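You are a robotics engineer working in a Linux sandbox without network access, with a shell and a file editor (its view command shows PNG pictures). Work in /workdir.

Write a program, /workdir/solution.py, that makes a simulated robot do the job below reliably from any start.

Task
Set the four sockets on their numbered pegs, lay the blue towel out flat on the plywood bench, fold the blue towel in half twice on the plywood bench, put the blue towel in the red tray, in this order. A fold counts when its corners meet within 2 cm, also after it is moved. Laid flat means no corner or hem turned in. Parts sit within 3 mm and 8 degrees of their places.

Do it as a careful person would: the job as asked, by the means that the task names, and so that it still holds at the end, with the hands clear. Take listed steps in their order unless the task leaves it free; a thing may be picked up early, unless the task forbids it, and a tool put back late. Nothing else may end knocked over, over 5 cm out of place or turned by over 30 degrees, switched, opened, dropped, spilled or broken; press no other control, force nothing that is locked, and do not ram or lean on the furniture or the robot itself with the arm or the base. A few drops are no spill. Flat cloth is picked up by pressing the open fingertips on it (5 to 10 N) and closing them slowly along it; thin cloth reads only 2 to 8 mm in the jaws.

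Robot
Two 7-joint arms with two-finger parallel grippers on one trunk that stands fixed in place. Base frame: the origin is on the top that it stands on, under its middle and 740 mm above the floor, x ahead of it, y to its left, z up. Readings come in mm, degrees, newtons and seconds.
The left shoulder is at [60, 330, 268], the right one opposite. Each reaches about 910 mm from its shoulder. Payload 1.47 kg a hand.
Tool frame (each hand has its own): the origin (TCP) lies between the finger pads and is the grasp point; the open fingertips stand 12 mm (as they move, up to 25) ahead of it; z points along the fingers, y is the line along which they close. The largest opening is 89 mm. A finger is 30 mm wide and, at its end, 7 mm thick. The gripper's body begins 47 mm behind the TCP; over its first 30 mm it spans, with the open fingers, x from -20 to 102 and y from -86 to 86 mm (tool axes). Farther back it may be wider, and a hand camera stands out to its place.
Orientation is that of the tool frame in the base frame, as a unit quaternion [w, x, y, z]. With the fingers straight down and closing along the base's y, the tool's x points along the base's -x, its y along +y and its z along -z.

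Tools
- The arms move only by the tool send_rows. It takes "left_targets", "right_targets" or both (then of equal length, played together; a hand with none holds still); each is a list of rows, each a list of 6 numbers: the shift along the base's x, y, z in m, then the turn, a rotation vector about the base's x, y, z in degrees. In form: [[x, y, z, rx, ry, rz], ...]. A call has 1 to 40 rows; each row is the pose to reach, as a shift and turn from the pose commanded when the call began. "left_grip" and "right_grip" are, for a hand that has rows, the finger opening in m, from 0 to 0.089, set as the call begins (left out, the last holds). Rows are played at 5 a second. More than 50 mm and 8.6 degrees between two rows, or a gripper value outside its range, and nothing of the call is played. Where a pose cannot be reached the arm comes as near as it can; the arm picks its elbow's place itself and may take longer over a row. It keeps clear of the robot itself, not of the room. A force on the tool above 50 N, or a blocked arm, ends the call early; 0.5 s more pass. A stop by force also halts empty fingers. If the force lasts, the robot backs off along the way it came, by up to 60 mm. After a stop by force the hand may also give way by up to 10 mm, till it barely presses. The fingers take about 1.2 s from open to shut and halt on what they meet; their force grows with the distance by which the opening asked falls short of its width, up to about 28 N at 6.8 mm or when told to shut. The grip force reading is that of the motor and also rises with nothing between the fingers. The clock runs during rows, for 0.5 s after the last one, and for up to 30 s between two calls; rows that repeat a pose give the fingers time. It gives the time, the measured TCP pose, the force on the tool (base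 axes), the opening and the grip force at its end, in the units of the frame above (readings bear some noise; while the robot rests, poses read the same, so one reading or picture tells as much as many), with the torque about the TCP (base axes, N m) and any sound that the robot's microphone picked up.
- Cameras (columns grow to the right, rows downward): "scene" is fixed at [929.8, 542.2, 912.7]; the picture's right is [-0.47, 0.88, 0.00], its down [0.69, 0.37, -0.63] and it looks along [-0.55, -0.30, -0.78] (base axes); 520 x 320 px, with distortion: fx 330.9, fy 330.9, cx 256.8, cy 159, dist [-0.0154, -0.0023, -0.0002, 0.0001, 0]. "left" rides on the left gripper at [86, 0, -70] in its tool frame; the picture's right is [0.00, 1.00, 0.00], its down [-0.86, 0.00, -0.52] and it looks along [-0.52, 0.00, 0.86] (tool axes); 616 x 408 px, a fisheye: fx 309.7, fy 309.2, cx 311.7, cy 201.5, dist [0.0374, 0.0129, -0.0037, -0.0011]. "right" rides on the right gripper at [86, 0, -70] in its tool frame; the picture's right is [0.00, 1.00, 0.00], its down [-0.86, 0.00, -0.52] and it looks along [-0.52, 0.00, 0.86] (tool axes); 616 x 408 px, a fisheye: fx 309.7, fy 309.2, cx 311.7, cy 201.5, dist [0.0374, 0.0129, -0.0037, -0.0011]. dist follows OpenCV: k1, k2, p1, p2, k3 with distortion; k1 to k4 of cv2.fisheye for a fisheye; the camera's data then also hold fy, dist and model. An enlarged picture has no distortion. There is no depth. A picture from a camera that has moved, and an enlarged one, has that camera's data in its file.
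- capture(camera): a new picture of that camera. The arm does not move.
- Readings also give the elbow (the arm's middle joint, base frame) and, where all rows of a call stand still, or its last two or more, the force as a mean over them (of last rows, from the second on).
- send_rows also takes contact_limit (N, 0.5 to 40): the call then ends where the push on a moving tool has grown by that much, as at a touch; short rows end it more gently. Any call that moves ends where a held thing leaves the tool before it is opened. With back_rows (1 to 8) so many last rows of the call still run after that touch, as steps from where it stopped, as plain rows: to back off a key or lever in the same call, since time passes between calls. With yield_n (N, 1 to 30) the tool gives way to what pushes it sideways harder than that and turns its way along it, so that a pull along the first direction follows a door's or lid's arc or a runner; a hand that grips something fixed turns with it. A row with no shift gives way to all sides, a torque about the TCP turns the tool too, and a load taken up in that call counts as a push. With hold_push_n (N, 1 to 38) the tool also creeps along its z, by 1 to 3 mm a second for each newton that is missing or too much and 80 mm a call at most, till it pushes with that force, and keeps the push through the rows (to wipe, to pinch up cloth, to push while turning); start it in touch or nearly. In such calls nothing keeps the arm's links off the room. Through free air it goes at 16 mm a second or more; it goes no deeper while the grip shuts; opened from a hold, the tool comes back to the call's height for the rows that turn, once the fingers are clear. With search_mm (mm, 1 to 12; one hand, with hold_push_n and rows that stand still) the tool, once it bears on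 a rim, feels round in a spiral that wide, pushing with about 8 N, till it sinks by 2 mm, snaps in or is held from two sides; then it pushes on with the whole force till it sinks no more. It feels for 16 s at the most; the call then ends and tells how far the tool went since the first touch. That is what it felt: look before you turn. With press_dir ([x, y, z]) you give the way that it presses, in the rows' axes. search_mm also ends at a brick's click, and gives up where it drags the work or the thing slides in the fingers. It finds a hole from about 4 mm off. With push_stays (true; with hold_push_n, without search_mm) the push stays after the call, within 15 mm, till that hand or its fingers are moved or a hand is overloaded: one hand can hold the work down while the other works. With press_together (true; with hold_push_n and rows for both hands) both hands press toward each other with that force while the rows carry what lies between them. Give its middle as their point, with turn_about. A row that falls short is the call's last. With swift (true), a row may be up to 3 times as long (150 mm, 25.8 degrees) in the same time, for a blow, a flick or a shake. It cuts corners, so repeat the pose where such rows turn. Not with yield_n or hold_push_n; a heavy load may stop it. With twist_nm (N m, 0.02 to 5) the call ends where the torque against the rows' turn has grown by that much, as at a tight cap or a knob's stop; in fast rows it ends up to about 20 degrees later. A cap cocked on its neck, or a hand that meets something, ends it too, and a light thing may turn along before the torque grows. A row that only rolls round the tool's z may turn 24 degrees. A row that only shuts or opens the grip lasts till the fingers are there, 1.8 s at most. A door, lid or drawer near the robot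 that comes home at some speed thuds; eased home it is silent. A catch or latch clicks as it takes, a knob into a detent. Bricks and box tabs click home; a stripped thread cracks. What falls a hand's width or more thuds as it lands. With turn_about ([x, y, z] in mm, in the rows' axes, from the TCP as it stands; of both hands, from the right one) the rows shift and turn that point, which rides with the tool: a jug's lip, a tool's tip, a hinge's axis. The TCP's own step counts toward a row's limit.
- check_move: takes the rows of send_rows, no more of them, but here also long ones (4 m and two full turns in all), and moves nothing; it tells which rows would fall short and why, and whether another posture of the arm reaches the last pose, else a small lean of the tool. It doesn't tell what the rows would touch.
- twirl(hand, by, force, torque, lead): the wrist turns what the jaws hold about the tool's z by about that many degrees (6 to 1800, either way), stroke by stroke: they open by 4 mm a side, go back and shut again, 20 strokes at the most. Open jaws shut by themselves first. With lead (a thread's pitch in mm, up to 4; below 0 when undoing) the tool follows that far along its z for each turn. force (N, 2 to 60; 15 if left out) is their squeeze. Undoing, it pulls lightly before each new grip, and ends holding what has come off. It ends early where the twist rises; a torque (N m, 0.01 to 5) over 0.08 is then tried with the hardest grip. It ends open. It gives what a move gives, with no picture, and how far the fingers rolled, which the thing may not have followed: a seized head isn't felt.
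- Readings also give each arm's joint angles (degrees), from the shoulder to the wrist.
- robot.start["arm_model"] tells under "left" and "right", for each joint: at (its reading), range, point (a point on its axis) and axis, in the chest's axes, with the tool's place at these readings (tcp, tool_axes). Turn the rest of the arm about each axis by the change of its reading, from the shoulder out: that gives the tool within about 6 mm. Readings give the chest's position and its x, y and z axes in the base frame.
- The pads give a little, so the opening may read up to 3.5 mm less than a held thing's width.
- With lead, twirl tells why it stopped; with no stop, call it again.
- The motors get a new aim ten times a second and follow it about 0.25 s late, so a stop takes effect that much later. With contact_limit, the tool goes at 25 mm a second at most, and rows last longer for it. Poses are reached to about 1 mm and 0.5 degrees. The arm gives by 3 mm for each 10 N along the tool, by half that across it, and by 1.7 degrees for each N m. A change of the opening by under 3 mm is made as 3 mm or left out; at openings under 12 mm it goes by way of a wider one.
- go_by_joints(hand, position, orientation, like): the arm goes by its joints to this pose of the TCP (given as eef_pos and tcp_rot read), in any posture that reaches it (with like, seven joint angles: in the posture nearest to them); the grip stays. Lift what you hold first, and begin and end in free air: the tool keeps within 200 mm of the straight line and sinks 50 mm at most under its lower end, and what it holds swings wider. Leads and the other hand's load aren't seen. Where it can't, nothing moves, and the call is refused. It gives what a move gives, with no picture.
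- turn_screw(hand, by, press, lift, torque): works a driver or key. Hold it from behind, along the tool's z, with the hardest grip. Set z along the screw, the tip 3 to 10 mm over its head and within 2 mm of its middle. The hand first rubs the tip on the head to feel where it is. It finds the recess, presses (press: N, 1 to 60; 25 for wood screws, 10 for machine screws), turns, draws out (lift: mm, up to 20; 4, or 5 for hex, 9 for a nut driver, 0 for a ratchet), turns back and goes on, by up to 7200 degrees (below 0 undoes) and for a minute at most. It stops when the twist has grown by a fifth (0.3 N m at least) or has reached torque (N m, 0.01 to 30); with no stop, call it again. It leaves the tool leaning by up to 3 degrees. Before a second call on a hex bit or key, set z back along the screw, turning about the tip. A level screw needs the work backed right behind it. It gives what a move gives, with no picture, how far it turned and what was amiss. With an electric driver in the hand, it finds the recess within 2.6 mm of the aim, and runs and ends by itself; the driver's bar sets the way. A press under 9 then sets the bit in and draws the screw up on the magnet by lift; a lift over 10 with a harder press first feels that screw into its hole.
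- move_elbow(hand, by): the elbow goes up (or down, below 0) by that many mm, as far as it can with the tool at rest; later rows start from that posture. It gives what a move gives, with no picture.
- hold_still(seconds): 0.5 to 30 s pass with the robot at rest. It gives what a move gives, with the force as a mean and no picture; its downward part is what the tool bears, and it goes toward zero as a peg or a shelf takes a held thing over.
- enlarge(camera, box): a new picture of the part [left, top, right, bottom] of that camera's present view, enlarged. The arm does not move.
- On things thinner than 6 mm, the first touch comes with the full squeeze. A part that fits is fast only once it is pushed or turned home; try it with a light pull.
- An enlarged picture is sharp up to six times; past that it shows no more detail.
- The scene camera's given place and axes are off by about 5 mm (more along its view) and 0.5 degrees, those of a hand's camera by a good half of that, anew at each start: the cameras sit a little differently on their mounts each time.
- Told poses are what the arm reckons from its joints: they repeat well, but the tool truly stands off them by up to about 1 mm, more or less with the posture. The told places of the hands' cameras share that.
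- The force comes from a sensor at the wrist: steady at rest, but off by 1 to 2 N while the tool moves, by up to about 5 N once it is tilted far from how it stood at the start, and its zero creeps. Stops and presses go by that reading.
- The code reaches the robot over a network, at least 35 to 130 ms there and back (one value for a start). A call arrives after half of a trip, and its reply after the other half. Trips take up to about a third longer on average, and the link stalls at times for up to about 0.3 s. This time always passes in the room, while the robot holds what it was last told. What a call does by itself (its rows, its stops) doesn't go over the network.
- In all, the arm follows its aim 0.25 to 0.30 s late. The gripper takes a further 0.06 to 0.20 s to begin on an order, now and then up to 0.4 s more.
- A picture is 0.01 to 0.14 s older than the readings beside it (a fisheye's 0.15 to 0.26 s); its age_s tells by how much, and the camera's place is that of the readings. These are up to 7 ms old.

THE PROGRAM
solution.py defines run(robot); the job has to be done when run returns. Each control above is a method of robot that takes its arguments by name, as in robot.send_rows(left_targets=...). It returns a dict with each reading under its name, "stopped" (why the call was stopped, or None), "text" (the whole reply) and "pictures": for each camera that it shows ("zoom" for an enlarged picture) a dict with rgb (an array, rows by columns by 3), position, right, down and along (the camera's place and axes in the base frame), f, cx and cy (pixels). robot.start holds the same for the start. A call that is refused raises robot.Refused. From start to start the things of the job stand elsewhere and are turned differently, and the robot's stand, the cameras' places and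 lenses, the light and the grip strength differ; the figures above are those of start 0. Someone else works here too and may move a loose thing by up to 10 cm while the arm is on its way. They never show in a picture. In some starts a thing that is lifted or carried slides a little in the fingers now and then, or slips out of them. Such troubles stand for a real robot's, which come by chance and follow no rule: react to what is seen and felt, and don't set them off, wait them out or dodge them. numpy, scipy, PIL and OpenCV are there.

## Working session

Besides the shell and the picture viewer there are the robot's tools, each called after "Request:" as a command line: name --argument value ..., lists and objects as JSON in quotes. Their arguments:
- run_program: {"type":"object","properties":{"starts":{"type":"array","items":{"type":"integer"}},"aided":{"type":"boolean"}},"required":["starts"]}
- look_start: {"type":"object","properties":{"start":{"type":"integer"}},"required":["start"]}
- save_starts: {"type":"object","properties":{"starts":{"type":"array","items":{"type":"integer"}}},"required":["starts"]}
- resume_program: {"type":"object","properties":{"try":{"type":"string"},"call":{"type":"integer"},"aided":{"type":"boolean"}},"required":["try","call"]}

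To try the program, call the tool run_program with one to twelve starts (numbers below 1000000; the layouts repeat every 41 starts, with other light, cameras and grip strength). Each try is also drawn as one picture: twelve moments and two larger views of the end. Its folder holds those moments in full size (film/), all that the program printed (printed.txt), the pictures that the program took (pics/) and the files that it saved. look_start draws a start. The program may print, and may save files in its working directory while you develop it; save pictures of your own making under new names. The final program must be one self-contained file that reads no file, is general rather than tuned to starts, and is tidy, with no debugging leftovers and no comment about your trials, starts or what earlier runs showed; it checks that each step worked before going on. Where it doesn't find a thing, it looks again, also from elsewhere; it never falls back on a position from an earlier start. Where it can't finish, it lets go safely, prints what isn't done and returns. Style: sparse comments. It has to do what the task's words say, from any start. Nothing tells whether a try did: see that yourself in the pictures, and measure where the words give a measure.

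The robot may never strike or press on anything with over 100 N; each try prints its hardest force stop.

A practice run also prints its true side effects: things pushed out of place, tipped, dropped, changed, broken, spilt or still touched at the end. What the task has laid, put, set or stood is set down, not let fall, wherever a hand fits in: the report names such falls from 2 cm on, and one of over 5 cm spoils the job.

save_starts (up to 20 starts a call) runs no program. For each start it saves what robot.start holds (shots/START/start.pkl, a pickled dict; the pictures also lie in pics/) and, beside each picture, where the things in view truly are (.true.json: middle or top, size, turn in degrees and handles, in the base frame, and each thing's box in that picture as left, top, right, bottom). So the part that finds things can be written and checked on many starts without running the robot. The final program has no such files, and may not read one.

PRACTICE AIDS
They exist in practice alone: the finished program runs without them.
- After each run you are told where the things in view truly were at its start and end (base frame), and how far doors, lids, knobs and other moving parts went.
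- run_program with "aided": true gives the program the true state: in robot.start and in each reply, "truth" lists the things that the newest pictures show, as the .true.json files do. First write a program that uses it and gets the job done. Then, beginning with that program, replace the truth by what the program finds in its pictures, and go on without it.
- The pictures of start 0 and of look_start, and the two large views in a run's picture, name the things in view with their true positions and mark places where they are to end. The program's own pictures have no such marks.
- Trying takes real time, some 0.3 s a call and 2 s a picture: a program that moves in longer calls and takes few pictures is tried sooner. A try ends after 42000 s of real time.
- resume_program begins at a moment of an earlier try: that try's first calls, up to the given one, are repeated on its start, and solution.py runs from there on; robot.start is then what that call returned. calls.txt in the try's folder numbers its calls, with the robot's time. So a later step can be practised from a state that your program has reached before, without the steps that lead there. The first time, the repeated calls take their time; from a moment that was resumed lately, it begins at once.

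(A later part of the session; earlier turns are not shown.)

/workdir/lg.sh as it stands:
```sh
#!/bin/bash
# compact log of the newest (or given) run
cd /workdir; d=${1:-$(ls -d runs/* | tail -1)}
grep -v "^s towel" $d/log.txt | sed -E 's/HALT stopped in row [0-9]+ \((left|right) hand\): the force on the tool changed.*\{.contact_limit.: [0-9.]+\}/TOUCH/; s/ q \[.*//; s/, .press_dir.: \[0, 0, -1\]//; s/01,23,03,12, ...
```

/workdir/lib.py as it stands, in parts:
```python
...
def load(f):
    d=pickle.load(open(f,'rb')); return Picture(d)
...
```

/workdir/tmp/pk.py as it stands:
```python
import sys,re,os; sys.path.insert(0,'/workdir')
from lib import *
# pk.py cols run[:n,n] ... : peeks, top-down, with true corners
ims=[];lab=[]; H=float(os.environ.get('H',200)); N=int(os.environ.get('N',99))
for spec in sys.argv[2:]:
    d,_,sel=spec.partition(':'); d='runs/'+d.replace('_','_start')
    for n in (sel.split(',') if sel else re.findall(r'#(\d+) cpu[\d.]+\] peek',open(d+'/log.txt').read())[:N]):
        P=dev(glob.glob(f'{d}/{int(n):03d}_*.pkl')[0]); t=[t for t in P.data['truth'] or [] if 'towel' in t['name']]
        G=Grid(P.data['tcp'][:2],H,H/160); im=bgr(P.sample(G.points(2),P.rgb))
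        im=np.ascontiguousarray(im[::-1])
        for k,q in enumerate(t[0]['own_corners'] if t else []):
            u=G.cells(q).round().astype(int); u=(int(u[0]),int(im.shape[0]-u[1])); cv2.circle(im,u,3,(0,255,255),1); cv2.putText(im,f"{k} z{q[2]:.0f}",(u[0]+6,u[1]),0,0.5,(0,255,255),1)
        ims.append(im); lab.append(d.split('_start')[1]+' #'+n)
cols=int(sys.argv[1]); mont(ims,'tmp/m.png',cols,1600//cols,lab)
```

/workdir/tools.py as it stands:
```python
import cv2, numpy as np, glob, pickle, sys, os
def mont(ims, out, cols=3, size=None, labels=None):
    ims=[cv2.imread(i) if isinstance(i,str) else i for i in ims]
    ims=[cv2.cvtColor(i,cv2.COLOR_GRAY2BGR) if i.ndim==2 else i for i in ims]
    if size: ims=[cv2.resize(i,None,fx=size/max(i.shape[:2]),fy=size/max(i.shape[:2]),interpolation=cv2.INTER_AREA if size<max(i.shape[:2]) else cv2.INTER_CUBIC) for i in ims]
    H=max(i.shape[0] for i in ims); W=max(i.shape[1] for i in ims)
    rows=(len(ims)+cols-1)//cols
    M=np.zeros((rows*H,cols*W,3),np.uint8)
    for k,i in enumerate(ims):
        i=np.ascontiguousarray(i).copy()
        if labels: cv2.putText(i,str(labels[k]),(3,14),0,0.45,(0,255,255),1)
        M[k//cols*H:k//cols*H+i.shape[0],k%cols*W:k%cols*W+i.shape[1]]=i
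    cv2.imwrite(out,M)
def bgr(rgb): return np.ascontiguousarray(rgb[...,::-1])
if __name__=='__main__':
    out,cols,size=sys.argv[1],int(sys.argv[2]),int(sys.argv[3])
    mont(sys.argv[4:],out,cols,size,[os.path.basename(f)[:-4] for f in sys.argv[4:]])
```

```bash
cd /workdir && cat src/sockets.py
```

```text
TRAVEL = 170.0
GRIP_Z = 36.0
PITCHES = (0, -12, -24, -34, 14)
# Where a hand stands (x, y, z, yaw) to see the bench; the right hand's is the mirror image.
VIEWS = ((330, 520, 400, -90), (480, 220, 360, 0), (330, 260, 400, 90))
MORE_VIEWS = ((420, 200, 260, -70), (300, 150, 230, 0), (520, 330, 300, 50), (240, 570, 260, 90))


def skimming(pitch):
    """The height at which pitched fingers just clear the bench."""
    return 3 + 24 * math.cos(math.radians(pitch)) + 15 * abs(math.sin(math.radians(pitch)))


class Worker:
    def __init__(self, robot):
        self.arms = Arms(robot)
        self.eyes = Eyes(self.arms)
        self.bench = Bench()

    def side(self, hand):
        return 1 if hand == "left" else -1

    def park(self, hand):
        """Out of the way, in a plain posture."""
        arms, side = self.arms, self.side(hand)
        rest = pose((200, 620 * side), 300, 60 * side)
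        if dist(arms.aim[hand], rest) > 5 and not arms.astray(hand):
            arms.withdraw(hand, 110)
            arms.attempt({hand: arms.way(hand, rest, TRAVEL)})
        if dist(arms.aim[hand], rest) > 5 or arms.astray(hand):
            arms.unwind(hand, rest, [-64, -32, 0, 134, 0, 78, 0])
        if dist(arms.aim[hand], rest) > 5:
            arms.unwind(hand, pose(arms.shoulder[hand][:2] + [330, 0], 320, 0), [0, -10, 0, 120, 0, 60, 0])
            arms.attempt({hand: arms.way(hand, rest, TRAVEL)})

    def survey(self, views):
        arms, shots = self.arms, {h: [] for h in HANDS}
        for x, y, z, yaw in views:
            ways = {}
            for hand in HANDS:
                xy = (x, y * self.side(hand))
                goal = pose(xy, z, yaw * self.side(hand), 12 * arms.outward(hand, xy))
                ways[hand] = [arms.here(hand, z=max(arms.aim[hand][2], 230)), goal]
            arms.attempt(ways, grips={h: OPEN for h in HANDS})
            for hand in HANDS:
                shots[hand].append(self.eyes.take(hand))
        for hand in HANDS:
            if hand not in self.eyes.error:
                self.eyes.learn(hand, shots[hand])
        return [self.eyes.develop(hand, shot) for hand in HANDS for shot in shots[hand]]


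class SocketSetter:
    def __init__(self, worker):
        self.worker, self.arms, self.eyes, self.bench = worker, worker.arms, worker.eyes, worker.bench
        self.seated = set()
        self.busy = None
        self.spoilt, self.blind, self.missing = [], [], []

    def set_all(self):
        bench = self.bench
        pictures = self.worker.survey(VIEWS)
        bench.rail = Rail.spot(pictures)
        if bench.rail is None:
            pictures += self.worker.survey(MORE_VIEWS)
            bench.rail = Rail.spot(pictures)
        if bench.rail is None:
            raise Trouble("the pegs were not found")
        bench.draw(pictures)
        self.pictures = pictures
        for k in range(4):
            for xy in bench.candidates(pictures, k)[:1]:
                bench.sockets[k] = Socket(k, at(xy, 0))
        self.measure_rail()
        order = sorted(range(4), key=lambda k: -dist(bench.sockets[k].foot[:2], bench.rail.middle) if k in bench.sockets else 0)
        for k in 12 * order:
            if k not in self.seated and self.missing.count(k) < 2:
                try:
                    self.step(k)
                except Trouble:
                    if self.busy:
                        self.worker.park(self.busy)
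                    self.busy = None
        if len(self.seated) < 4:
            raise Trouble("not on its peg: socket " + ", ".join(str(SIZES[k]) for k in range(4) if k not in self.seated))

    def step(self, k):
        """Finds the socket and brings it one move nearer to its peg."""
        socket = self.locate(k)
        if socket is None:
            self.missing.append(k)
            return
        self.bench.sockets[k] = socket
        if self.sits(socket):
            self.seated.add(k)
            return
        by_tilt = (self.onto_peg, self.passing_on), (self.standing_up, self.rolling_out), (self.laying_down, self.passing_on)
        for moves in by_tilt[round(socket.tilt / 90)]:
            plan = self.choose(socket, moves(socket))
            if plan:
                self.transfer(socket, *plan, to_peg=moves == self.onto_peg)
                return
        raise Trouble("no way to take the socket")

    def sits(self, socket):
        return (dist(socket.foot[:2], self.bench.rail.peg(socket.k)) < 3.5 and socket.tilt < 5
                and abs(socket.foot[2] - RAIL_TOP) < 2.5)

    def use(self, hand):
        self.worker.park(other(hand))
        if self.arms.astray(hand):
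            self.worker.park(hand)
        self.busy = hand

    def switching(self, hand):
        return 0.8 if self.busy == other(hand) else 0.0

    def look_from(self, xy, z, then=None, opening=OPEN):
        """Brings a hand over xy, best one that also reaches the next place."""
        arms, options = self.arms, []
        for hand in HANDS:
            onward = 0 if then is None else min(
                [9.0] + [arms.strain(hand, pitched(then, 48, arms.azimuth(hand, then), p)) for p in PITCHES])
            own = []
            for turn, pitch, back in itertools.product(range(-120, 121, 30), PITCHES[:4], (0, 40)):
                yaw = arms.azimuth(hand, xy) + turn
                p = pitched(xy + back * toward(yaw), z, yaw, pitch)
                cost = min(arms.strain(hand, pitched(xy, GRIP_Z, yaw, pitch)), 20) + arms.strain(hand, p) / 4
                if cost < math.inf:
                    cost += onward + self.switching(hand) + self.crowding(p, opening) + back / 20
                    cost += 4 * self.bench.lookup(self.bench.cloth, xy + np.outer([20, 30, 40], toward(yaw))).mean()
                    cost += 8 * sum(dist(xy, old) < 30 and abs(wrap(yaw - was)) < 50 for old, was in self.blind)
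                    own.append((cost + abs(yaw - arms.aim[hand][3]) / 400, hand, p))
            options += sorted(own, key=lambda o: o[0])[:6]
        options = sorted((o for o in options if o[0] < math.inf), key=lambda o: o[0])
        for _ in range(2 if options else 0):
            for _, hand, p in options:
                self.use(hand)
                way = arms.way(hand, p, self.hop(hand, p))
                if arms.possible({hand: way}) and not arms.attempt({hand: way}, grips={hand: opening}):
                    return hand
            self.worker.park(hand)
        return None

    def measure_rail(self):
        bench = self.bench
        for k in (1.5, 0.5, 2.5):
            hand = self.look_from(bench.rail.peg(k), 190)
            if hand:
                picture = self.eyes.zoom(hand, at(bench.rail.middle, RAIL_TOP), 115)
                guess = Rail.spot([picture]) or bench.rail
                rail, matched = guess.refined(picture, range(4), (5, 3, 1.5, 0.8), (9, 9, 5, 1))
                if matched >= 4:
                    bench.rail = rail
                    return

    def locate(self, k):
        bench = self.bench
        last = bench.sockets[k].middle[:2] if k in bench.sockets else None

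        def places():
            if last is not None:
                yield last
                hand = self.look_from(last, 280)
                if hand:
                    yield from bench.candidates([self.eyes.look(hand)], k)[:2]
            for views in (VIEWS[1:], MORE_VIEWS):
                self.busy = None
                yield from bench.candidates(self.worker.survey(views), k)[:3]

        for xy in places():
            for _ in range(3):
                hand = self.look_from(xy, 115, bench.rail.peg(k), 2 * RADII[k] + 14)
                if not hand:
                    break
                picture = self.eyes.zoom(hand, at(xy, 15), 48)
                socket = Socket.find(picture, k, xy)
                if socket is None:
                    self.blind.append((xy, self.arms.aim[hand][3]))
                    if picture.sample(Grid(xy, 14, 2).points(), woody(picture).astype(np.float32)).mean() > 0.8:
                        break
                elif dist(socket.middle[:2], xy) < 22:
                    return socket
                else:
                    xy = socket.middle[:2]
        return None

    def crowding(self, p, opening, without=None):
        """A cost for coming near things; without bound where the hand would touch them."""
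        points = p[:3] + tool_rot(p).apply(hand_points(opening))
        if (points[:, 2] - self.bench.height(points[:, :2], without, cloth=0)).min() < 1.5:
            return math.inf
        snug = (points[:, 2] < self.bench.height(points[:, :2], without, 9) + 8).mean()
        on_cloth = (points[:, 2] < 55 * self.bench.lookup(self.bench.cloth, points)).any()
        return 15 * snug + 3 * on_cloth + 6 * sum(dist(p, old) < 20 for old in self.spoilt)

    def yaws(self, hand, xy, yaw, period):
        easy = self.arms.easy_yaw(hand, xy, yaw, period)
        return [easy + n * period for n in range(-int(150 / period + 0.5), int(150 / period + 0.5) + 1)]

    def onto_peg(self, socket):
        rail = self.bench.rail
        peg = rail.peg(socket.k)
        for hand, pitch in itertools.product(HANDS, PITCHES):
            z = GRIP_Z + abs(pitch) / 12
            for yaw in self.yaws(hand, socket.foot, socket.yaw(), 15):
                ends = self.yaws(hand, peg, yaw + rail.yaw - socket.yaw(), 90)
                yield (hand, pitched(socket.foot, socket.foot[2] + z, yaw, pitch), 2 * socket.radius, 14,
                       [pitched(peg, RAIL_TOP + z, end, pitch) for end in ends])

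    def passing_on(self, socket):
        """To a place that the other hand reaches as well."""
        places = self.bench.clearing(socket.k, np.array([300.0, 0.0]))
        for hand, pitch in itertools.product(HANDS, PITCHES + (-40, 28)):
            z = GRIP_Z + abs(pitch) / 12
            for yaw, spare in itertools.product(self.yaws(hand, socket.foot, 0, 15), (14, 6)):
                yield (hand, pitched(socket.foot, socket.middle[2] - LENGTH / 2 + z, yaw, pitch), 2 * socket.radius, spare,
                       [pitched(xy, z, self.arms.azimuth(hand, xy), pitch) for xy in places[:3]])

    def standing_up(self, socket):
        """Taken aslant by its sides and swung through a quarter turn."""
        floor = max(0, socket.middle[2] - socket.radius)
        for hand, (turn, pitch, after) in itertools.product(HANDS, ((0, -30, 60), (180, 60, -30))):
            afar = self.arms.shoulder[hand][:2] + 470 * self.arms.outward(hand, socket.middle)
            places = self.bench.clearing(socket.k, socket.middle[:2])[:3] + self.bench.clearing(socket.k, afar)[:4]
            z = floor + skimming(pitch)
            yaw = self.arms.easy_yaw(hand, socket.middle, heading(socket.axis) + turn)
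            grasp = pitched(socket.foot + 33 * socket.axis, z, yaw, pitch)
            ends = [pitched(xy + math.copysign(z - socket.middle[2], turn - 1) * toward(end), 33, end, after)
                    for xy in places for end in self.yaws(hand, xy, 0, 45)]
            yield hand, grasp, 2 * socket.radius, 14, ends

    def laying_down(self, socket):
        """The reverse of standing up, for a socket that is upside down."""
        places = self.bench.clearing(socket.k, socket.middle[:2])[:2] + self.bench.clearing(socket.k, np.array([350.0, 0.0]))[:3]
        for hand, (pitch, after) in itertools.product(HANDS, ((60, -30), (-30, 60))):
            aside = math.copysign(skimming(after) - socket.radius, -pitch)
            ends = [pitched(xy, skimming(after), end, after) for xy in places for end in self.yaws(hand, xy, 0, 45)]
            for yaw in self.yaws(hand, socket.middle, 0, 20):
                grasp = pitched(socket.middle[:2] + aside * toward(yaw), socket.middle[2] + 14, yaw, pitch)
                yield hand, grasp, 2 * socket.radius, 14, ends

    def rolling_out(self, socket):
        """Taken from above by its sides or its ends and laid where it can be stood up."""
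        places = self.bench.clearing(socket.k, socket.middle[:2] + [40, 0])
        floor = max(0, socket.middle[2] - socket.radius)
        for hand, turn, pitch in itertools.product(HANDS, (0, 90, 180, 270), (0, -15)):
            yaw = self.arms.easy_yaw(hand, socket.middle, heading(socket.axis) + turn)
            for shift, spare in itertools.product((0, -7, 7, -13, 13) + (() if turn % 180 else (-21, 21)), (12, 6)):
                xy = socket.middle[:2] + (shift - 24 * math.sin(math.radians(pitch))) * toward(yaw)
                z = 27.5 + abs(pitch) / 5
                ends = [pitched(p, z, self.arms.easy_yaw(hand, p, self.arms.azimuth(hand, p) + turn + a), pitch)
                        for p in places[:4] if dist(p, xy) > 30 for a in (-60, 0, 60)]
                yield hand, pitched(xy, floor + z, yaw, pitch), LENGTH if turn % 180 else 2 * socket.radius, spare, ends

    def carry_way(self, socket, hand, grasp, end, width, over):
        """From the grasp to just over the end, no higher than it takes to clear what stands between."""
        arms, rot = self.arms, tool_rot(grasp)
        skin = [socket.foot + d * socket.axis + socket.rot.apply(at(socket.radius * toward(a), 0))
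                for a in range(0, 360, 30) for d in (0, LENGTH / 2, LENGTH)]
        points = np.r_[hand_points(width), rot.inv().apply(skin - grasp[:3])]
        level = arms.way(hand, end, 999, grasp)[:-1]
        path = level[:1]
        for a, b in zip(level, level[1:]):
            legs = math.ceil(max(dist(a[:2], b[:2]) / 30, (abs(b[3] - a[3]) + dist(a[4:], b[4:])) / 8.3, 1))
            path += list(np.linspace(a, b, 3 * legs + 1)[1:])
        heights = []
        for p in path:
            spots, margin = tool_rot(p).apply(points), min(8, 2 + min(dist(p[:2], q[:2]) for q in (grasp, end)) / 3)
            heights.append(10 + (self.bench.height(p[:2] + spots[:, :2], socket.k, margin) - spots[:, 2]).max())
        heights = ndimage.maximum_filter1d(heights, 7)[::3]
        heights[0], heights[-1] = max(heights[0], grasp[2] + 8), max(heights[-1], end[2] + over)
        heights = np.minimum(np.maximum.accumulate(heights), np.maximum.accumulate(heights[::-1])[::-1])
        return [raised(p, z - p[2]) for p, z in zip(path[::3], heights)] + [raised(end, over)]

    def choose(self, socket, moves):
        arms, options, known = self.arms, [], {}

        def cost(hand, p, opening):
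            key = (hand, opening, *np.round(p, 1))
            if key not in known:
                known[key] = arms.strain(hand, p)
                if known[key] < math.inf:
                    known[key] += self.crowding(p, opening, socket.k)
            return known[key]

        for hand, grasp, width, spare, ends in moves:
            first = cost(hand, grasp, width + spare) + self.switching(hand) + abs(grasp[3] - arms.aim[hand][3]) / 400
            first += 6 / spare + dist(grasp[:2], socket.middle[:2]) / 20
            for end in ends if first < math.inf else ():
                total = first + cost(hand, end, width + 8) + abs(end[3] - grasp[3]) / 300 + dist(end[:2], grasp[:2]) / 400
                if total < math.inf:
                    options.append((total, hand, grasp, width, spare, end))
        refused = set()
        for _, hand, grasp, width, spare, end in sorted(options, key=lambda o: o[0]):
            keys = (hand, *np.round(grasp)), (hand, *np.round(end))
            if len(refused) > 24:
                break
            if refused.isdisjoint(keys):
                self.use(hand)
                way = arms.way(hand, grasp, self.hop(hand, grasp)) + [raised(grasp, z) for z in (6, 12, 20)]
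                if not arms.possible({hand: way}):
                    refused.add(keys[0])
                elif not arms.possible({hand: way + self.carry_way(socket, hand, grasp, end, width, 20) + [end]}):
                    refused.add(keys[1])
                else:
                    return hand, grasp, width, spare, end
        return None

    def hop(self, hand, goal):
        return 115 if dist(self.arms.aim[hand][:2], goal[:2]) < 60 else TRAVEL

    def transfer(self, socket, hand, grasp, width, spare, end, to_peg):
        arms, k = self.arms, socket.k
        peg = self.bench.rail.peg(k)
        self.spoilt.append(grasp)
        arms.move(hand, *arms.way(hand, raised(grasp, 30), self.hop(hand, grasp)), grip=width + spare)
        if not arms.attempt({hand: [grasp]}, contact_limit=8) or arms.pos(hand)[2] < grasp[2] + 3:
            arms.grip(hand, 0)
        if abs(arms.width(hand) - width) < 3:
            grasp = arms.aim[hand]
            try:
                arms.follow({hand: self.carry_way(socket, hand, grasp, end, width, 40 if to_peg else 8)}, speed=150)
                if to_peg:
                    self.insert(self.moved(socket, grasp, arms.aim[hand]), hand)
                else:
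                    self.set_down(hand, end)
            except Trouble:
                if arms.width(hand) > width - 4:
                    self.put_back(self.moved(socket, grasp, arms.aim[hand]), hand, grasp, width)
            socket = self.moved(socket, grasp, arms.aim[hand])
            self.bench.sockets[k] = socket if arms.width(hand) > width - 4 else Socket(k, at(socket.middle, 0))
        arms.grip(hand, max(arms.width(hand), width) + 8)
        arms.withdraw(hand, 115)
        if to_peg and dist(socket.foot[:2], peg) < 8:
            picture = self.eyes.zoom(hand, at(peg, 30), 40)
            seen, mark = Socket(k, at(peg, RAIL_TOP)).fitted(picture, (2.5, 1.2, 0.6), (3, 3, 2), (2, 2, 0.01))
            if mark > 0.55 and self.sits(seen):
                self.bench.sockets[k] = seen
                self.seated.add(k)

    def moved(self, socket, old, new):
        return socket.carried(tool_rot(new) * tool_rot(old).inv(), old[:3], new[:3])

    def set_down(self, hand, end):
        self.arms.attempt({hand: [raised(end, -4)]}, contact_limit=3)

    def put_back(self, socket, hand, place, width):
        arms = self.arms
        if dist(arms.aim[hand][:2], place[:2]) > 5:
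            arms.attempt({hand: self.carry_way(socket, hand, arms.aim[hand], place, width, 8)}, speed=150)
        self.set_down(hand, arms.here(hand, z=place[2]))

    def held(self, socket, hand, picture):
        """Its pose in the fingers, where it may have slid or tipped."""
        rot, tcp = self.arms.rot(hand), self.arms.pos(hand)
        jaws = rot.apply([0, 1, 0])
        socket = Socket(socket.k, socket.foot - ((socket.foot - tcp) @ jaws) * jaws, socket.rot)
        best, mark = socket.refined(picture, (1.5, 0.8, 0.5), (0.8, 0.8, 0.5), (0.7, 0.7, 0.01))
        patches = [m[2] for m in marks(picture, socket.k, socket.foot[2] + 10) if dist(m[0], socket.foot[:2]) < 30]
        for tip, drop in itertools.product((0, -7, 7, -15, 15, -25, 25), (0, 6, 12)) if patches else ():
            if mark > 0.8:
                break
            guess = socket.carried(Rotation.from_rotvec(tip * jaws, degrees=True), socket.middle, socket.middle - drop * UP)
            guess = guess.band_match(picture, max(patches, key=len))[0]
            guess, score = guess.refined(picture, (3, 1.5, 0.8, 0.5), (4, 4, 4), (5, 5, 0.01))
            if score > mark + 0.03:
                best, mark = guess, score
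        return best if mark > 0.5 else socket

    def insert(self, socket, hand):
        arms, bench, k = self.arms, self.bench, socket.k
        over = arms.aim[hand]
        for _ in range(2):
            picture = self.eyes.zoom(hand, (socket.middle + at(bench.rail.peg(k), RAIL_TOP)) / 2, 55)
            socket = self.held(socket, hand, picture)
            bare = [j for j in range(4) if j not in self.seated]
            rail, matched = bench.rail.refined(picture, bare, (2.5, 1.2, 0.6), (3, 3, 0.4, 0.7))
            if matched:
                bench.rail = rail
            upright = Rotation.align_vectors([UP], [socket.axis])[0]
            spin = wrap(bench.rail.yaw - heading((upright * socket.rot).apply([1, 0, 0])), 90)
            turn = Rotation.from_euler("z", spin, degrees=True) * upright
            now = arms.aim[hand]
            home = at(bench.rail.peg(k), RAIL_TOP + bench.rail.lift) + turn.apply(now[:3] - socket.foot)
            home = pose_of(home, turn * tool_rot(now), now[3])
            arms.move(hand, raised(home, 36), raised(home, 18), speed=80)
            arms.attempt({hand: [raised(home, -4)]}, contact_limit=12)
            if arms.pos(hand)[2] > home[2] + 2 and arms.width(hand) > 15:
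                arms.send({hand: [arms.aim[hand]] * 3}, hold_push_n=14, search_mm=4, press_dir=[0, 0, -1])
            if arms.pos(hand)[2] < home[2] + 2.5 or arms.width(hand) < 15:
                return
            arms.move(hand, arms.here(hand, z=over[2]), over, speed=80)
            socket = self.moved(socket, now, over)
        raise Trouble("the socket does not go on")
```

```bash
cd /workdir && cat src/dbg.py | head -89; TAIL=400 W=200 ./lg.sh runs/087_start6 | head -50
```

```text
import pickle, time
np.set_printoptions(suppress=True, precision=1, linewidth=250)
_n = [0]
_log = open("log.txt", "a")
def log(*a):
    print(*a, file=_log, flush=True)
def keep(name, obj):
    _n[0] += 1
    if isinstance(obj, Picture):
        obj = obj.data
    pickle.dump(obj, open(f"{_n[0]:03d}_{name}.pkl", "wb"))
def truth(A, word):
    return [t for t in A.now.get("truth", []) if word in t["name"]]
def brief(A, hand, tag=""):
    log(tag, hand[0], "t", A.now["t"], A.pos(hand), A.aim[hand][3:].round(), "F", A.force(hand), "w", A.width(hand), A.now[hand+"_grip_force"], "q", A.joints(hand).round().astype(int), "ez", A.now[hand+"_elbow"][2])
def towel_truth(A, tag=""):
    for t in truth(A, "towel"):
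        log(tag, "towel", np.array(t["own_corners"]).astype(int).tolist(), t["lies_open"], t["top_z"])
def snap(A, centre=(380, 120, 50), half=330, name="s"):
    if not hasattr(A, "scene0"):
        A.scene0 = Picture(A.robot.start["pictures"]["scene"]) if "scene" in A.robot.start.get("pictures", {}) else Picture(A.robot.capture(camera="scene")["pictures"]["scene"])
    p = A.scene0
    uv = p.project(np.array(centre, float)); r = half * p.f[0] / dist(centre, p.pos)
    z = A.note(A.robot.enlarge(camera="scene", box=[int(k) for k in (max(0, uv[0]-r), max(0, uv[1]-r), min(p.w, uv[0]+r), min(p.h, uv[1]+r))]))
    towel_truth(A, name)
    return z
def corners(A):
    return np.array(truth(A, "towel")[0]["own_corners"])
def bench_xy(A, u, v):
    b = [t for t in A.robot.start["truth"] if "bench" in t["name"]][0]
    e = toward(b["yaw"])
    return np.array(b["top"][:2]) + u*e + v*across(e)
_take = Eyes.take
def _keep_take(self, hand, box=None):
    P = _take(self, hand, box); A = self.arms
    if hand == "scene":
        keep("scene", dict(P.data, truth=A.now.get("truth"), hand=hand, t=A.now["t"], error=self.error.get(hand), wood=self.wood.get(hand))); return P
    keep(hand + ("_zoom" if box else ""), dict(P.data, truth=A.now.get("truth"), tcp=A.pos(hand), aim=A.aim[hand].copy(), hand=hand, width=A.width(hand), t=A.now["t"], error=self.error.get(hand), wood=self.wood.get(hand)))
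    return P
Eyes.take = _keep_take
def _fmt(v):
    if isinstance(v, Socket): return f"S{v.k}({v.foot.round(1)} tilt {v.tilt:.1f} yaw {v.yaw():.1f})"
    if isinstance(v, Rail): return f"Rail({v.middle.round(1)} {v.yaw:.1f} {v.lift:.1f})"
    if isinstance(v, (Picture,)): return "P"
    if isinstance(v, np.ndarray): return str(v.round(1)) if v.size < 13 else "arr"
    if isinstance(v, (list, tuple)): return "(" + ", ".join(_fmt(x) for x in v[:8]) + ")"
    if isinstance(v, dict): return "{" + ", ".join(f"{k}: {_fmt(x)}" for k, x in v.items()) + "}"
    if isinstance(v, float): return f"{v:.2f}"
    return str(v)[:110] if isinstance(v, (str, int, bool, np.generic, type(None))) else type(v).__name__
_A = []
def trace(cls, *names, args=True):
    for name in names:
        def wrap_(f, name=name):
            def g(*a, **k):
                t0 = time.process_time()
                r = f(*a, **k)
                log(f"[{_A[0].now['t'] if _A else 0} #{_n[0]} cpu{time.process_time()-t0:.1f}] {name}", _fmt(a[1:]) if args else "", "->", _fmt(r))
                return r
            return g
        f = cls.__dict__[name]
        setattr(cls, name, staticmethod(wrap_(f.__func__)) if isinstance(f, staticmethod) else wrap_(f))
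_init = Arms.__init__
def _init2(self, robot):
    _A.append(self); _init(self, robot)
    self.robot = _Spy(robot)
_why = [""]
class _Spy:
    def __init__(self, robot): self._r = robot
    def __getattr__(self, k): return getattr(self._r, k)
    def check_move(self, **k):
        r = self._r.check_move(**k); t = r["text"]; _why[0] = t[t.find("(") + 1:][:70].replace("\n", " "); return r
Arms.__init__ = _init2
_send = Arms.send
def _send2(self, tracks, grips=None, **o):
    r = _send(self, tracks, grips, **o)
    if r or o or grips:
        for h in tracks: brief(self, h, f"   {'HALT ' + r[:150] if r else ''} {grips or ''} {o or ''}")
    for h in tracks:
        if self.now[h + "_elbow"][2] < 330: log("LOW ELBOW", h, self.now[h + "_elbow"], self.joints(h))
    return r
Arms.send = _send2
_possible = Arms.possible
def _possible2(self, ways):
    r = _possible(self, ways)
    if not r: log("   impossible", {h: _fmt(w[-1]) for h, w in ways.items()}, _why[0])
    return r
Arms.possible = _possible2
trace(SocketSetter, "choose", "held", "look_from", "locate")
trace(Socket, "find"); trace(Rail, "refined", args=False)
 {'left': 89.0, 'right': 89.0} l t 4.4 [415.6 305.3 353.3] [-128. 6. 4.] F [-0.2 -0.2 0.1] w 88.7 0.1
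 {'left': 89.0, 'right': 89.0} r t 4.4 [ 394.7 -486.3 336.4] [-24. 6. -4.] F [-0.1 0.1 0. ] w 88.7 0.0
 {'left': 89.0, 'right': 89.0} l t 12.4 [480.5 219.5 359.7] [ 0. 12. -3.] F [ 0.1 -0.4 0.2] w 88.7 0.0
 {'left': 89.0, 'right': 89.0} r t 12.4 [ 480.4 -220.1 359.3] [ 0. 12. 3.] F [-0.1 0. -0.2] w 88.7 0.1
 {'left': 89.0, 'right': 89.0} l t 16.7 [330. 259.7 399.4] [90. 12. -3.] F [0.2 0.1 0.2] w 88.7 0.0
 {'left': 89.0, 'right': 89.0} r t 16.7 [ 329.5 -260.4 400.3] [-90. 12. 3.] F [-0.2 0. 0.1] w 88.7 0.0
 {'right': 89.0} r t 25.0 [ 290.2 -406.5 190. ] [-18. -11. 4.] F [-0.1 0. -0.2] w 88.7 0.1
[25.0 #6 cpu0.1] look_from ([ 290.2 -406.3], 190) -> right
[26.1 #7 cpu0.0] refined -> (Rail([ 289.3 -401.8] -179.7 -0.1), 7)
 {'right': 49.0} r t 29.6 [ 440.8 -155.4 115.3] [25. 0. 0.] F [-0.2 0. 0. ] w 48.8 0.1
[29.6 #7 cpu0.1] look_from ([ 441.3 -155.9], 115, [ 211.3 -402.2], 49.00) -> right
[30.8 #8 cpu0.3] find (3, [ 441.3 -155.9]) -> S3([ 441.8 -166.7 -0.9] tilt 0.1 yaw 26.8)
[30.8 #8 cpu0.4] locate (3) -> S3([ 441.8 -166.7 -0.9] tilt 0.1 yaw 26.8)
[30.8 #8 cpu0.2] choose (S3([ 441.8 -166.7 -0.9] tilt 0.1 yaw 26.8), generator) -> (right, [ 441.8 -166.7 37.1 11.8 -23.5 -4.9], 34.79, 14, [ 211.3 -402.2 50. -14.7 -23.2 6.1])
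 {'right': 48.79} r t 33.7 [ 441.7 -167.6 67.3] [ 12. -23. -5.] F [0. 0.1 0.1] w 48.8 0.0
 {'contact_limit': 8} r t 35.6 [ 441.7 -167.1 37.2] [ 12. -23. -5.] F [-0.1 0.2 0. ] w 48.8 0.1
 {'right': 0} r t 37.1 [ 441.6 -167. 37.3] [ 12. -23. -5.] F [-0.1 0.2 0.1] w 34.3 27.7
 HALT stopped in row 16 (right hand): the held thing left the tool; the commanded pose is now the measured one r t 41.2 [ 210.7 -402.1 89.8] [-15. -23. 6.] F [0.1 0. 0.1] w 1.2 1.3
 {'right': 42.79} r t 42.9 [ 210.9 -402.1 89.8] [-15. -23. 6.] F [0. 0. 0.2] w 42.8 0.1
 {'right': 39.0} r t 48.7 [ 241.6 -207.2 115.1] [ 34. -10. -7.] F [-0.2 0.1 0.1] w 38.8 0.0
[48.7 #9 cpu0.1] look_from ([ 241.5 -207.6], 115, [ 315.3 -401.7], 39.00) -> right
[49.8 #10 cpu0.1] find (1, [ 241.5 -207.6]) -> S1([ 238.2 -214.1 0. ] tilt 0.4 yaw 28.8)
[49.8 #10 cpu0.2] locate (1) -> S1([ 238.2 -214.1 0. ] tilt 0.4 yaw 28.8)
[49.8 #10 cpu0.2] choose (S1([ 238.2 -214.1 0. ] tilt 0.4 yaw 28.8), generator) -> (right, [ 238.2 -214.1 37. 28.8 -10.5 -5.8], 24.85, 14, [ 315.3 -401.7 49. 0.3 -12. -0.1])
 {'right': 38.85} r t 52.0 [ 238.1 -214.3 67. ] [ 29. -11. -6.] F [-0.1 0.2 0.2] w 38.8 0.0
 {'contact_limit': 8} r t 53.9 [ 238.2 -214.1 37.1] [ 29. -11. -6.] F [-0.1 0.1 0.2] w 38.8 0.1
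 {'right': 0} r t 55.4 [ 238.1 -214. 37.1] [ 29. -11. -6.] F [ 0.1 -0.1 0.3] w 25.2 27.7
[59.4 #11 cpu0.1] held (S1([ 315.3 -401.7 52. ] tilt 0.4 yaw 0.3), right, P) -> S1([ 314.1 -402. 51.9] tilt 0.9 yaw 0.3)
[59.4 #11 cpu0.0] refined -> (Rail([ 289.6 -402.2] -179.7 -0.1), 2)
 TOUCH r t 63.1 [ 316.5 -401.6 48.5] [ 0. -11. -0.] F [-0.7 -0.2 0.9] w 25.2 27.9
 {'right': 33.2} r t 64.5 [ 316.4 -401.6 48.4] [ 0. -11. -0.] F [0. 0. 0.] w 33.2 0.1
 {'right': 42.0} r t 70.1 [ 222.1 -291.9 115.5] [ 13. -23. -6.] F [-0.1 0.1 0. ] w 42.0 0.1
[70.1 #12 cpu0.1] look_from ([ 221.9 -291.9], 115, [ 263.6 -402.3], 42.00) -> right
[71.2 #13 cpu0.1] find (2, [ 221.9 -291.9]) -> S2([ 216.9 -300. -0.6] tilt 0.4 yaw 18.4)
[71.2 #13 cpu0.2] locate (2) -> S2([ 216.9 -300. -0.6] tilt 0.4 yaw 18.4)
[71.2 #13 cpu0.1] choose (S2([ 216.9 -300. -0.6] tilt 0.4 yaw 18.4), generator) -> (right, [ 216.9 -300. 37.4 3.4 -24. -1.4], 27.83, 14, [ 263.6 -402.3 50. -14.7 -23.2 6.1])
 {'right': 41.832} r t 73.7 [ 216.3 -300.2 68.2] [ 3. -24. -1.] F [-0.1 0.1 0.3] w 42.0 0.1
 {'contact_limit': 8} r t 75.5 [ 216.8 -299.9 37.7] [ 3. -24. -1.] F [-0.2 -0.1 0.2] w 42.0 0.1
 {'right': 0} r t 77.0 [ 217. -299.9 37.6] [ 3. -24. -1.] F [ 0. -0.2 0.3] w 27.5 28.1
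 HALT stopped in row 8 (right hand): the held thing left the tool; the commanded pose is now the measured one r t 79.2 [ 263.6 -401.3 89.1] [-15. -23. 6.] F [-0.2 0. -0.1] w 0.0 18.8
 {'right': 35.832} r t 80.7 [ 263.8 -401.2 89.1] [-15. -23. 6.] F [ 0. -0.1 0.2] w 36.0 0.0
 {'right': 37.0} r t 86.0 [ 366. -325.1 115.1] [1. 0. 0.] F [-0.3 0. 0. ] w 36.0 0.1
[86.0 #14 cpu0.1] look_from ([ 366.3 -325.3], 115, [ 367.6 -401.8], 37.00) -> right
[87.1 #15 cpu0.1] find (0, [ 366.3 -325.3]) -> S0([ 365.1 -335.8 -0. ] tilt 0.3 yaw 5.9)
[87.1 #15 cpu0.2] locate (0) -> S0([ 365.1 -335.8 -0. ] tilt 0.3 yaw 5.9)
[87.1 #15 cpu0.3] choose (S0([ 365.1 -335.8 -0. ] tilt 0.3 yaw 5.9), generator) -> (right, [ 365.1 -335.8 36. -9.1 0. -0. ], 22.86, 14, [ 367.6 -401.8 48. -14.7 0. -0. ])
 {'right': 36.861999999999995} r t 89.6 [ 364.6 -335.6 66.5] [-9. 0. 0.] F [-0.2 -0.2 0.3] w 36.0 0.1
 {'contact_limit': 8} r t 91.4 [ 364.6 -335.4 35.7] [-9. 0. -0.] F [ 0. -0.1 0.2] w 36.0 0.0
 {'right': 0} r t 92.9 [ 364.7 -335.5 35.9] [-9. 0. -0.] F [ 0. -0.3 0.3] w 22.8 27.5
 HALT stopped in row 5 (right hand): the held thing left the tool; the commanded pose is now the measured one r t 94.6 [ 367.9 -402. 87.7] [-15. 0. 0.] F [-0.3 0. 0.1] w 0.0 12.7
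```

```bash
cd /workdir && python3 - <<'E'
import pickle,glob
last=None
for f in sorted(glob.glob('runs/087_start6/*.pkl')):
    d=pickle.load(open(f,'rb')); t=[t for t in d.get('truth') or [] if 'twenty' in t['name']]
    m=t[0]['middle'] if t else None
    if m and m!=last: print(f[16:],d['t'],m); last=m
E
G="locate|left the tool" TAIL=70 W=120 ./lg.sh runs/087_start6 | sed -E 's/the commanded pose is now the measured one//' | cut -c1-90; ls runs/087_start6/film
```

```text
[30.8 #8 cpu0.4] locate (3) -> S3([ 441.8 -166.7 -0.9] tilt 0.1 yaw 26.8)
 HALT stopped in row 16 (right hand): the held thing left the tool;  r t 41.2 
[49.8 #10 cpu0.2] locate (1) -> S1([ 238.2 -214.1 0. ] tilt 0.4 yaw 28.8)
[71.2 #13 cpu0.2] locate (2) -> S2([ 216.9 -300. -0.6] tilt 0.4 yaw 18.4)
 HALT stopped in row 8 (right hand): the held thing left the tool;  r t 79.2 [
[87.1 #15 cpu0.2] locate (0) -> S0([ 365.1 -335.8 -0. ] tilt 0.3 yaw 5.9)
 HALT stopped in row 5 (right hand): the held thing left the tool;  r t 94.6 [
[228.6 #45 cpu5.0] locate (3) -> None
[243.6 #48 cpu1.0] locate (2) -> S2([ 276. -339.5 -0.5] tilt 0.3 yaw -12.0)
[298.4 #56 cpu3.5] locate (0) -> S0([ 317.5 -312.1 11.4] tilt 90.4 yaw -5.0)
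[453.8 #84 cpu3.1] locate (3) -> None
[461.2 #85 cpu0.8] locate (0) -> S0([ 317. -311.8 11.6] tilt 91.3 yaw -6.5)
 HALT stopped in row 9 (right hand): the held thing left the tool;  r t 473.1 
[479.7 #86 cpu0.8] locate (0) -> S0([ 345.3 -303.4 11.3] tilt 90.3 yaw 5.9)
[508.0 #87 cpu0.5] locate (0) -> S0([ 350. -280.2 0.1] tilt 0.3 yaw 0.9)
00_0s.png
01_30s.png
02_54s.png
03_76s.png
04_97s.png
05_125s.png
06_169s.png
07_214s.png
08_277s.png
09_342s.png
10_430s.png
11_524s.pngTraceback (most recent call last):
  File "<stdin>", line 5, in <module>
KeyError: 'middle'
```

```bash
cd /workdir && python3 - <<'E'
import pickle,glob
last=None
for f in sorted(glob.glob('runs/087_start6/*.pkl')):
    d=pickle.load(open(f,'rb')); t=[t for t in d.get('truth') or [] if 'twenty' in t['name'] and 'middle' in t]
    m=t[0]['middle'] if t else None
    if m and m!=last: print(f[16:],d['t'],m); last=m
print([ (t['name'],t.get('size'),t.get('top')) for t in pickle.load(open(sorted(glob.glob('runs/087_start6/*.pkl'))[5],'rb'))['truth']])
E
grep -n -i "sound\|thud" runs/087_start6/calls.txt | head; python3 tools.py tmp/m.png 2 780 runs/087_start6/film/01_30s.png runs/087_start6/film/02_54s.png; G=. TAIL=400 W=170 ./lg.sh runs/087_start6 | sed -n 51,100p | grep -v "^ {"
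```

```text
[('thirteen millimetre socket', [23.0, 23.0, 38.0], None), ('seventeen millimetre socket', [25.0, 25.0, 38.0], None), ('nineteen millimetre socket', [28.0, 28.0, 38.0], None), ('twenty-four millimetre socket', [35.0, 35.0, 38.0], None), ('blue towel', None, None), ('plywood bench', [1290.0, 690.0], [150.0, 0.0, 0.0]), ('red tray', [230.0, 300.0], [308.0, 428.0, 4.0]), ('red tray', [240.0, 310.0, 30.0], None)]
[101.2 #16 cpu0.1] look_from ([ 210.7 -402.1], 115, [ 211.6 -402.6], 49.00) -> right
[102.4 #17 cpu0.1] find (3, [ 210.7 -402.1]) -> None
[105.0 #17 cpu0.0] look_from ([ 210.7 -402.1], 115, [ 211.6 -402.6], 49.00) -> right
[106.2 #18 cpu0.1] find (3, [ 210.7 -402.1]) -> None
[111.2 #18 cpu0.1] look_from ([ 210.7 -402.1], 115, [ 211.6 -402.6], 49.00) -> right
[112.3 #19 cpu0.1] find (3, [ 210.7 -402.1]) -> None
[115.1 #19 cpu0.1] look_from ([ 210.7 -402.1], 280) -> right
[133.2 #24 cpu0.1] look_from ([514.4 381.2], 115, [ 211.6 -402.6], 49.00) -> left
[134.4 #25 cpu0.0] find (3, [514.4 381.2]) -> None
[137.1 #25 cpu0.1] look_from ([514.4 381.2], 115, [ 211.6 -402.6], 49.00) -> left
[138.2 #26 cpu0.0] find (3, [514.4 381.2]) -> None
[142.3 #26 cpu0.0] look_from ([514.4 381.2], 115, [ 211.6 -402.6], 49.00) -> left
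[143.4 #27 cpu0.0] find (3, [514.4 381.2]) -> None
[150.8 #27 cpu0.1] look_from ([ 512.6 -380.9], 115, [ 211.6 -402.6], 49.00) -> right
[151.9 #28 cpu0.0] find (3, [ 512.6 -380.9]) -> None
[154.6 #28 cpu0.1] look_from ([ 512.6 -380.9], 115, [ 211.6 -402.6], 49.00) -> right
[155.8 #29 cpu0.0] find (3, [ 512.6 -380.9]) -> None
[159.8 #29 cpu0.1] look_from ([ 512.6 -380.9], 115, [ 211.6 -402.6], 49.00) -> right
[161.0 #30 cpu0.0] find (3, [ 512.6 -380.9]) -> None
[169.1 #30 cpu0.1] look_from ([512.6 480.9], 115, [ 211.6 -402.6], 49.00) -> left
[170.3 #31 cpu0.7] find (3, [512.6 480.9]) -> None
[173.7 #31 cpu0.1] look_from ([512.6 480.9], 115, [ 211.6 -402.6], 49.00) -> left
[174.8 #32 cpu0.0] find (3, [512.6 480.9]) -> None
[178.9 #32 cpu0.1] look_from ([512.6 480.9], 115, [ 211.6 -402.6], 49.00) -> left
[180.1 #33 cpu0.0] find (3, [512.6 480.9]) -> None
```

View /workdir/tmp/m.png

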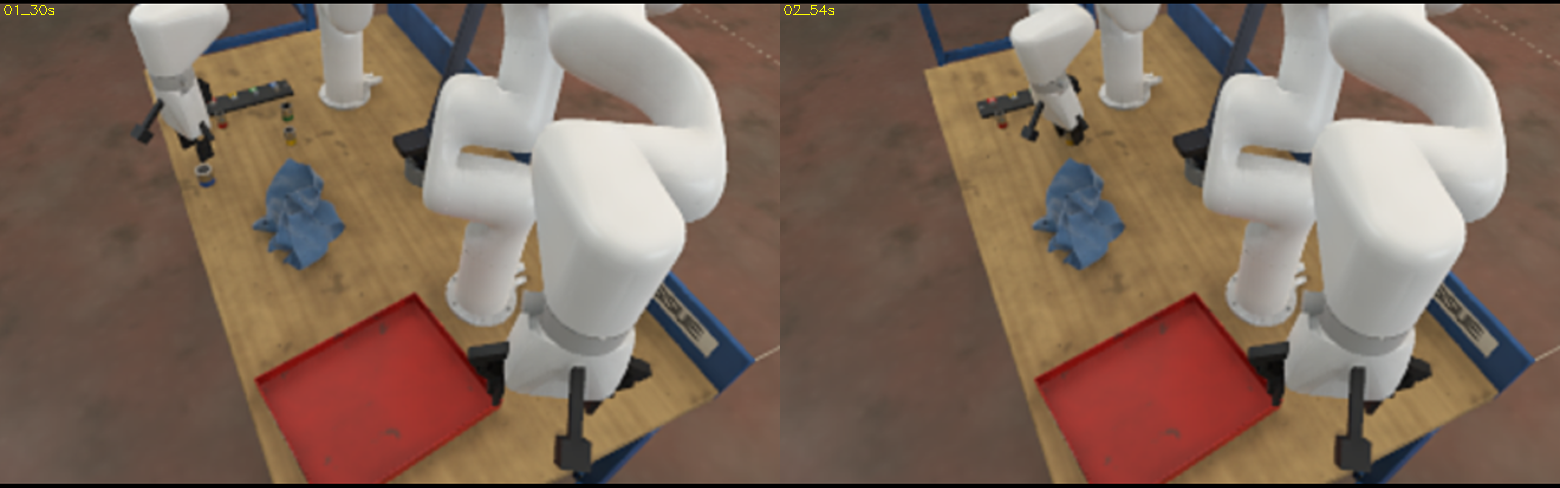

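```bash
cd /workdir && cat src/eyes.py lib.py ed.py; grep -l learn_scene -r old | head; H=280 python3 tmp/pk.py 5 087_12:39,43,50,65 087_21:37 087_7:53 087_38:54,59 087_1:63 087_17:50
```

```text
CAMERA_AT = np.array([86.3, 0.0, -69.1])
CAMERA_AXES = np.array([[0.0, 1.0, 0.0], [-0.8559, 0.0, -0.5172], [-0.5172, 0.0, 0.8559]])
# Outline of an open finger as the hand's camera sees it: from, to, inward (tool axes).
FINGER_EDGES = (((-11.2, 44.4, 11.3), (9.7, 44.4, 11.3), (0, 0, -1)),
                ((-14.2, 44.4, 8.3), (-14.2, 44.4, -18.7), (1, 0, 0)),
                ((16.4, 47.5, 9.8), (16.4, 49.5, 9.8), (0, 0, -1)),
                ((16.4, 50.9, 7.8), (16.4, 50.9, -0.2), (0, -1, 0)))


def tint(rgb):
    """Red and blue against green, on a log scale, so that shade drops out."""
    logs = np.log(np.asarray(rgb, np.float32) + 6)
    return logs[..., ::2] - logs[..., 1:2]


def wood_colour(pictures):
    """The commonest yellowish colour of the top that the robot stands on."""
    spots = Grid((150, 0), (130, 260), 6).points()
    pixels = np.concatenate([p.sample(spots, cv2.blur(p.rgb, (3, 3)))[p.shows(spots)] for p in pictures])
    pixels = pixels[(pixels.max(1) > 50) & (tint(pixels)[:, 1] < -0.2)]
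    tints = tint(pixels)
    middle = np.median(tints, 0)
    for radius in (0.15, 0.1, 0.08):
        near = np.linalg.norm(tints - middle, axis=1) < radius
        middle = np.median(tints[near], 0)
    return np.median(pixels[near], 0)


def mount_error(pictures):
    """How the camera sits on its mount, from the outline of the open fingers."""
    view = pictures[0].placed(CAMERA_AT, CAMERA_AXES)
    image = -60 * np.log(np.mean([p.rgb.max(2) for p in pictures], 0).astype(np.float32) + 10)
    points, along, inward = [], [], []
    for mirror, (a, b, into) in itertools.product(np.array([[1.0, 1, 1], [1, -1, 1]]), FINGER_EDGES):
        points += list(np.linspace(a, b, 7) * mirror)
        along += [unit(np.subtract(b, a)) * mirror] * 7
        inward += [into * mirror] * 7
    points, along, inward = map(np.array, (points, along, inward))
    error = np.zeros(4)
    for span in (8, 6, 3, 1.5, 1):
        found, normal, step = edge_hits(view.nudged(error), image, points, along, inward, span)

        def misfit(e):
            return ((view.nudged(e).project(points) - found) * normal).sum(1) * (step > 2)

        error = optimize.least_squares(misfit, error, loss="cauchy", f_scale=max(span / 3, 0.4)).x
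    return error


class Eyes:
    """Pictures from the hands, with the mount corrected and the colours taken relative to the plywood."""

    def __init__(self, arms):
        self.arms = arms
        self.error, self.wood, self.lens = {}, {}, {}

    def take(self, hand, box=None):
        if self.arms.moving:
            self.arms.wait(0.5)
        robot = self.arms.robot
        reply = robot.capture(camera=hand) if box is None else robot.enlarge(camera=hand, box=box)
        return Picture(self.arms.note(reply)["pictures"][hand if box is None else "zoom"])

    def learn(self, hand, pictures):
        self.error[hand] = mount_error(pictures)
        self.wood[hand] = wood_colour(pictures)
        self.lens[hand] = pictures[0]

    def develop(self, hand, picture):
        picture = picture.nudged(self.error[hand])
        smooth = cv2.GaussianBlur(picture.rgb.astype(np.float32), (0, 0), 0.7)
        picture.light = picture.rgb * (100 / self.wood[hand]).astype(np.float32)
        picture.tint = tint(smooth) - tint(self.wood[hand])
        return picture

    def look(self, hand):
        return self.develop(hand, self.take(hand))

    def zoom(self, hand, point, half):
        rot = self.arms.rot(hand)
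        view = self.lens[hand].placed(self.arms.pos(hand) + rot.apply(CAMERA_AT), rot.apply(CAMERA_AXES))
        reach = min(max(52, half * view.f[0] / dist(point, view.pos)), 200)
        u, v = np.clip(view.nudged(self.error[hand]).project(point), reach, [view.w - reach, view.h - reach])
        return self.develop(hand, self.take(hand, [int(k) for k in (u - reach, v - reach, u + reach, v + reach)]))
import sys,pickle,json,glob,os,time
for _f in os.environ.get('MODS','base arms edges eyes things bench sockets cloth towel folder').split():
    if os.path.exists(f'/workdir/src/{_f}.py'): exec(compile(open(f'/workdir/src/{_f}.py').read(),f'/workdir/src/{_f}.py','exec'))
from tools import *
np.set_printoptions(suppress=True,precision=2,linewidth=220)
def load(f):
    d=pickle.load(open(f,'rb')); return Picture(d)
def survey(folder,n=6):
    Ps=[load(f) for f in sorted(glob.glob(folder+'/*.pkl'))[:n]]
    E=Eyes(None)
    for h in HANDS: E.learn(h,[P for P in Ps if P.data['hand']==h])
    T={}
    for P in Ps:
        for t in P.data['truth'] or []: T[t['name']+('t' if 'top' in t else '')]=t
    return E,[E.develop(P.data['hand'],P) for P in Ps],T
def dev(f):
    P=load(f); E=Eyes(None); h=P.data['hand']; E.error[h]=P.data['error']; E.wood[h]=P.data['wood']; return E.develop(h,P)
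NAMES=[n+' millimetre socket' for n in ('thirteen','seventeen','nineteen','twenty-four')]
def true_pegs(T):
    b=T['plywood bencht']; e=toward(b['yaw']); return np.array([np.array(b['top'][:2])-402*e+(-140+(k-1.5)*52)*across(e) for k in range(4)])
T, F, C = "src/towel.py", "src/folder.py", "src/cloth.py"
def sub(path, old, new, n=1):
    s = open(path).read()
    assert s.count(old) >= 1, (path, old[:60])
    open(path, "w").write(s.replace(old, new, n))
def cut(path, start, end, new=""):
    s = open(path).read(); i = s.index(start); j = s.index(end, i + 1) if end else len(s)
    open(path, "w").write(s[:i] + new + s[j:])
old/folder4.py
old/folder3.py
```

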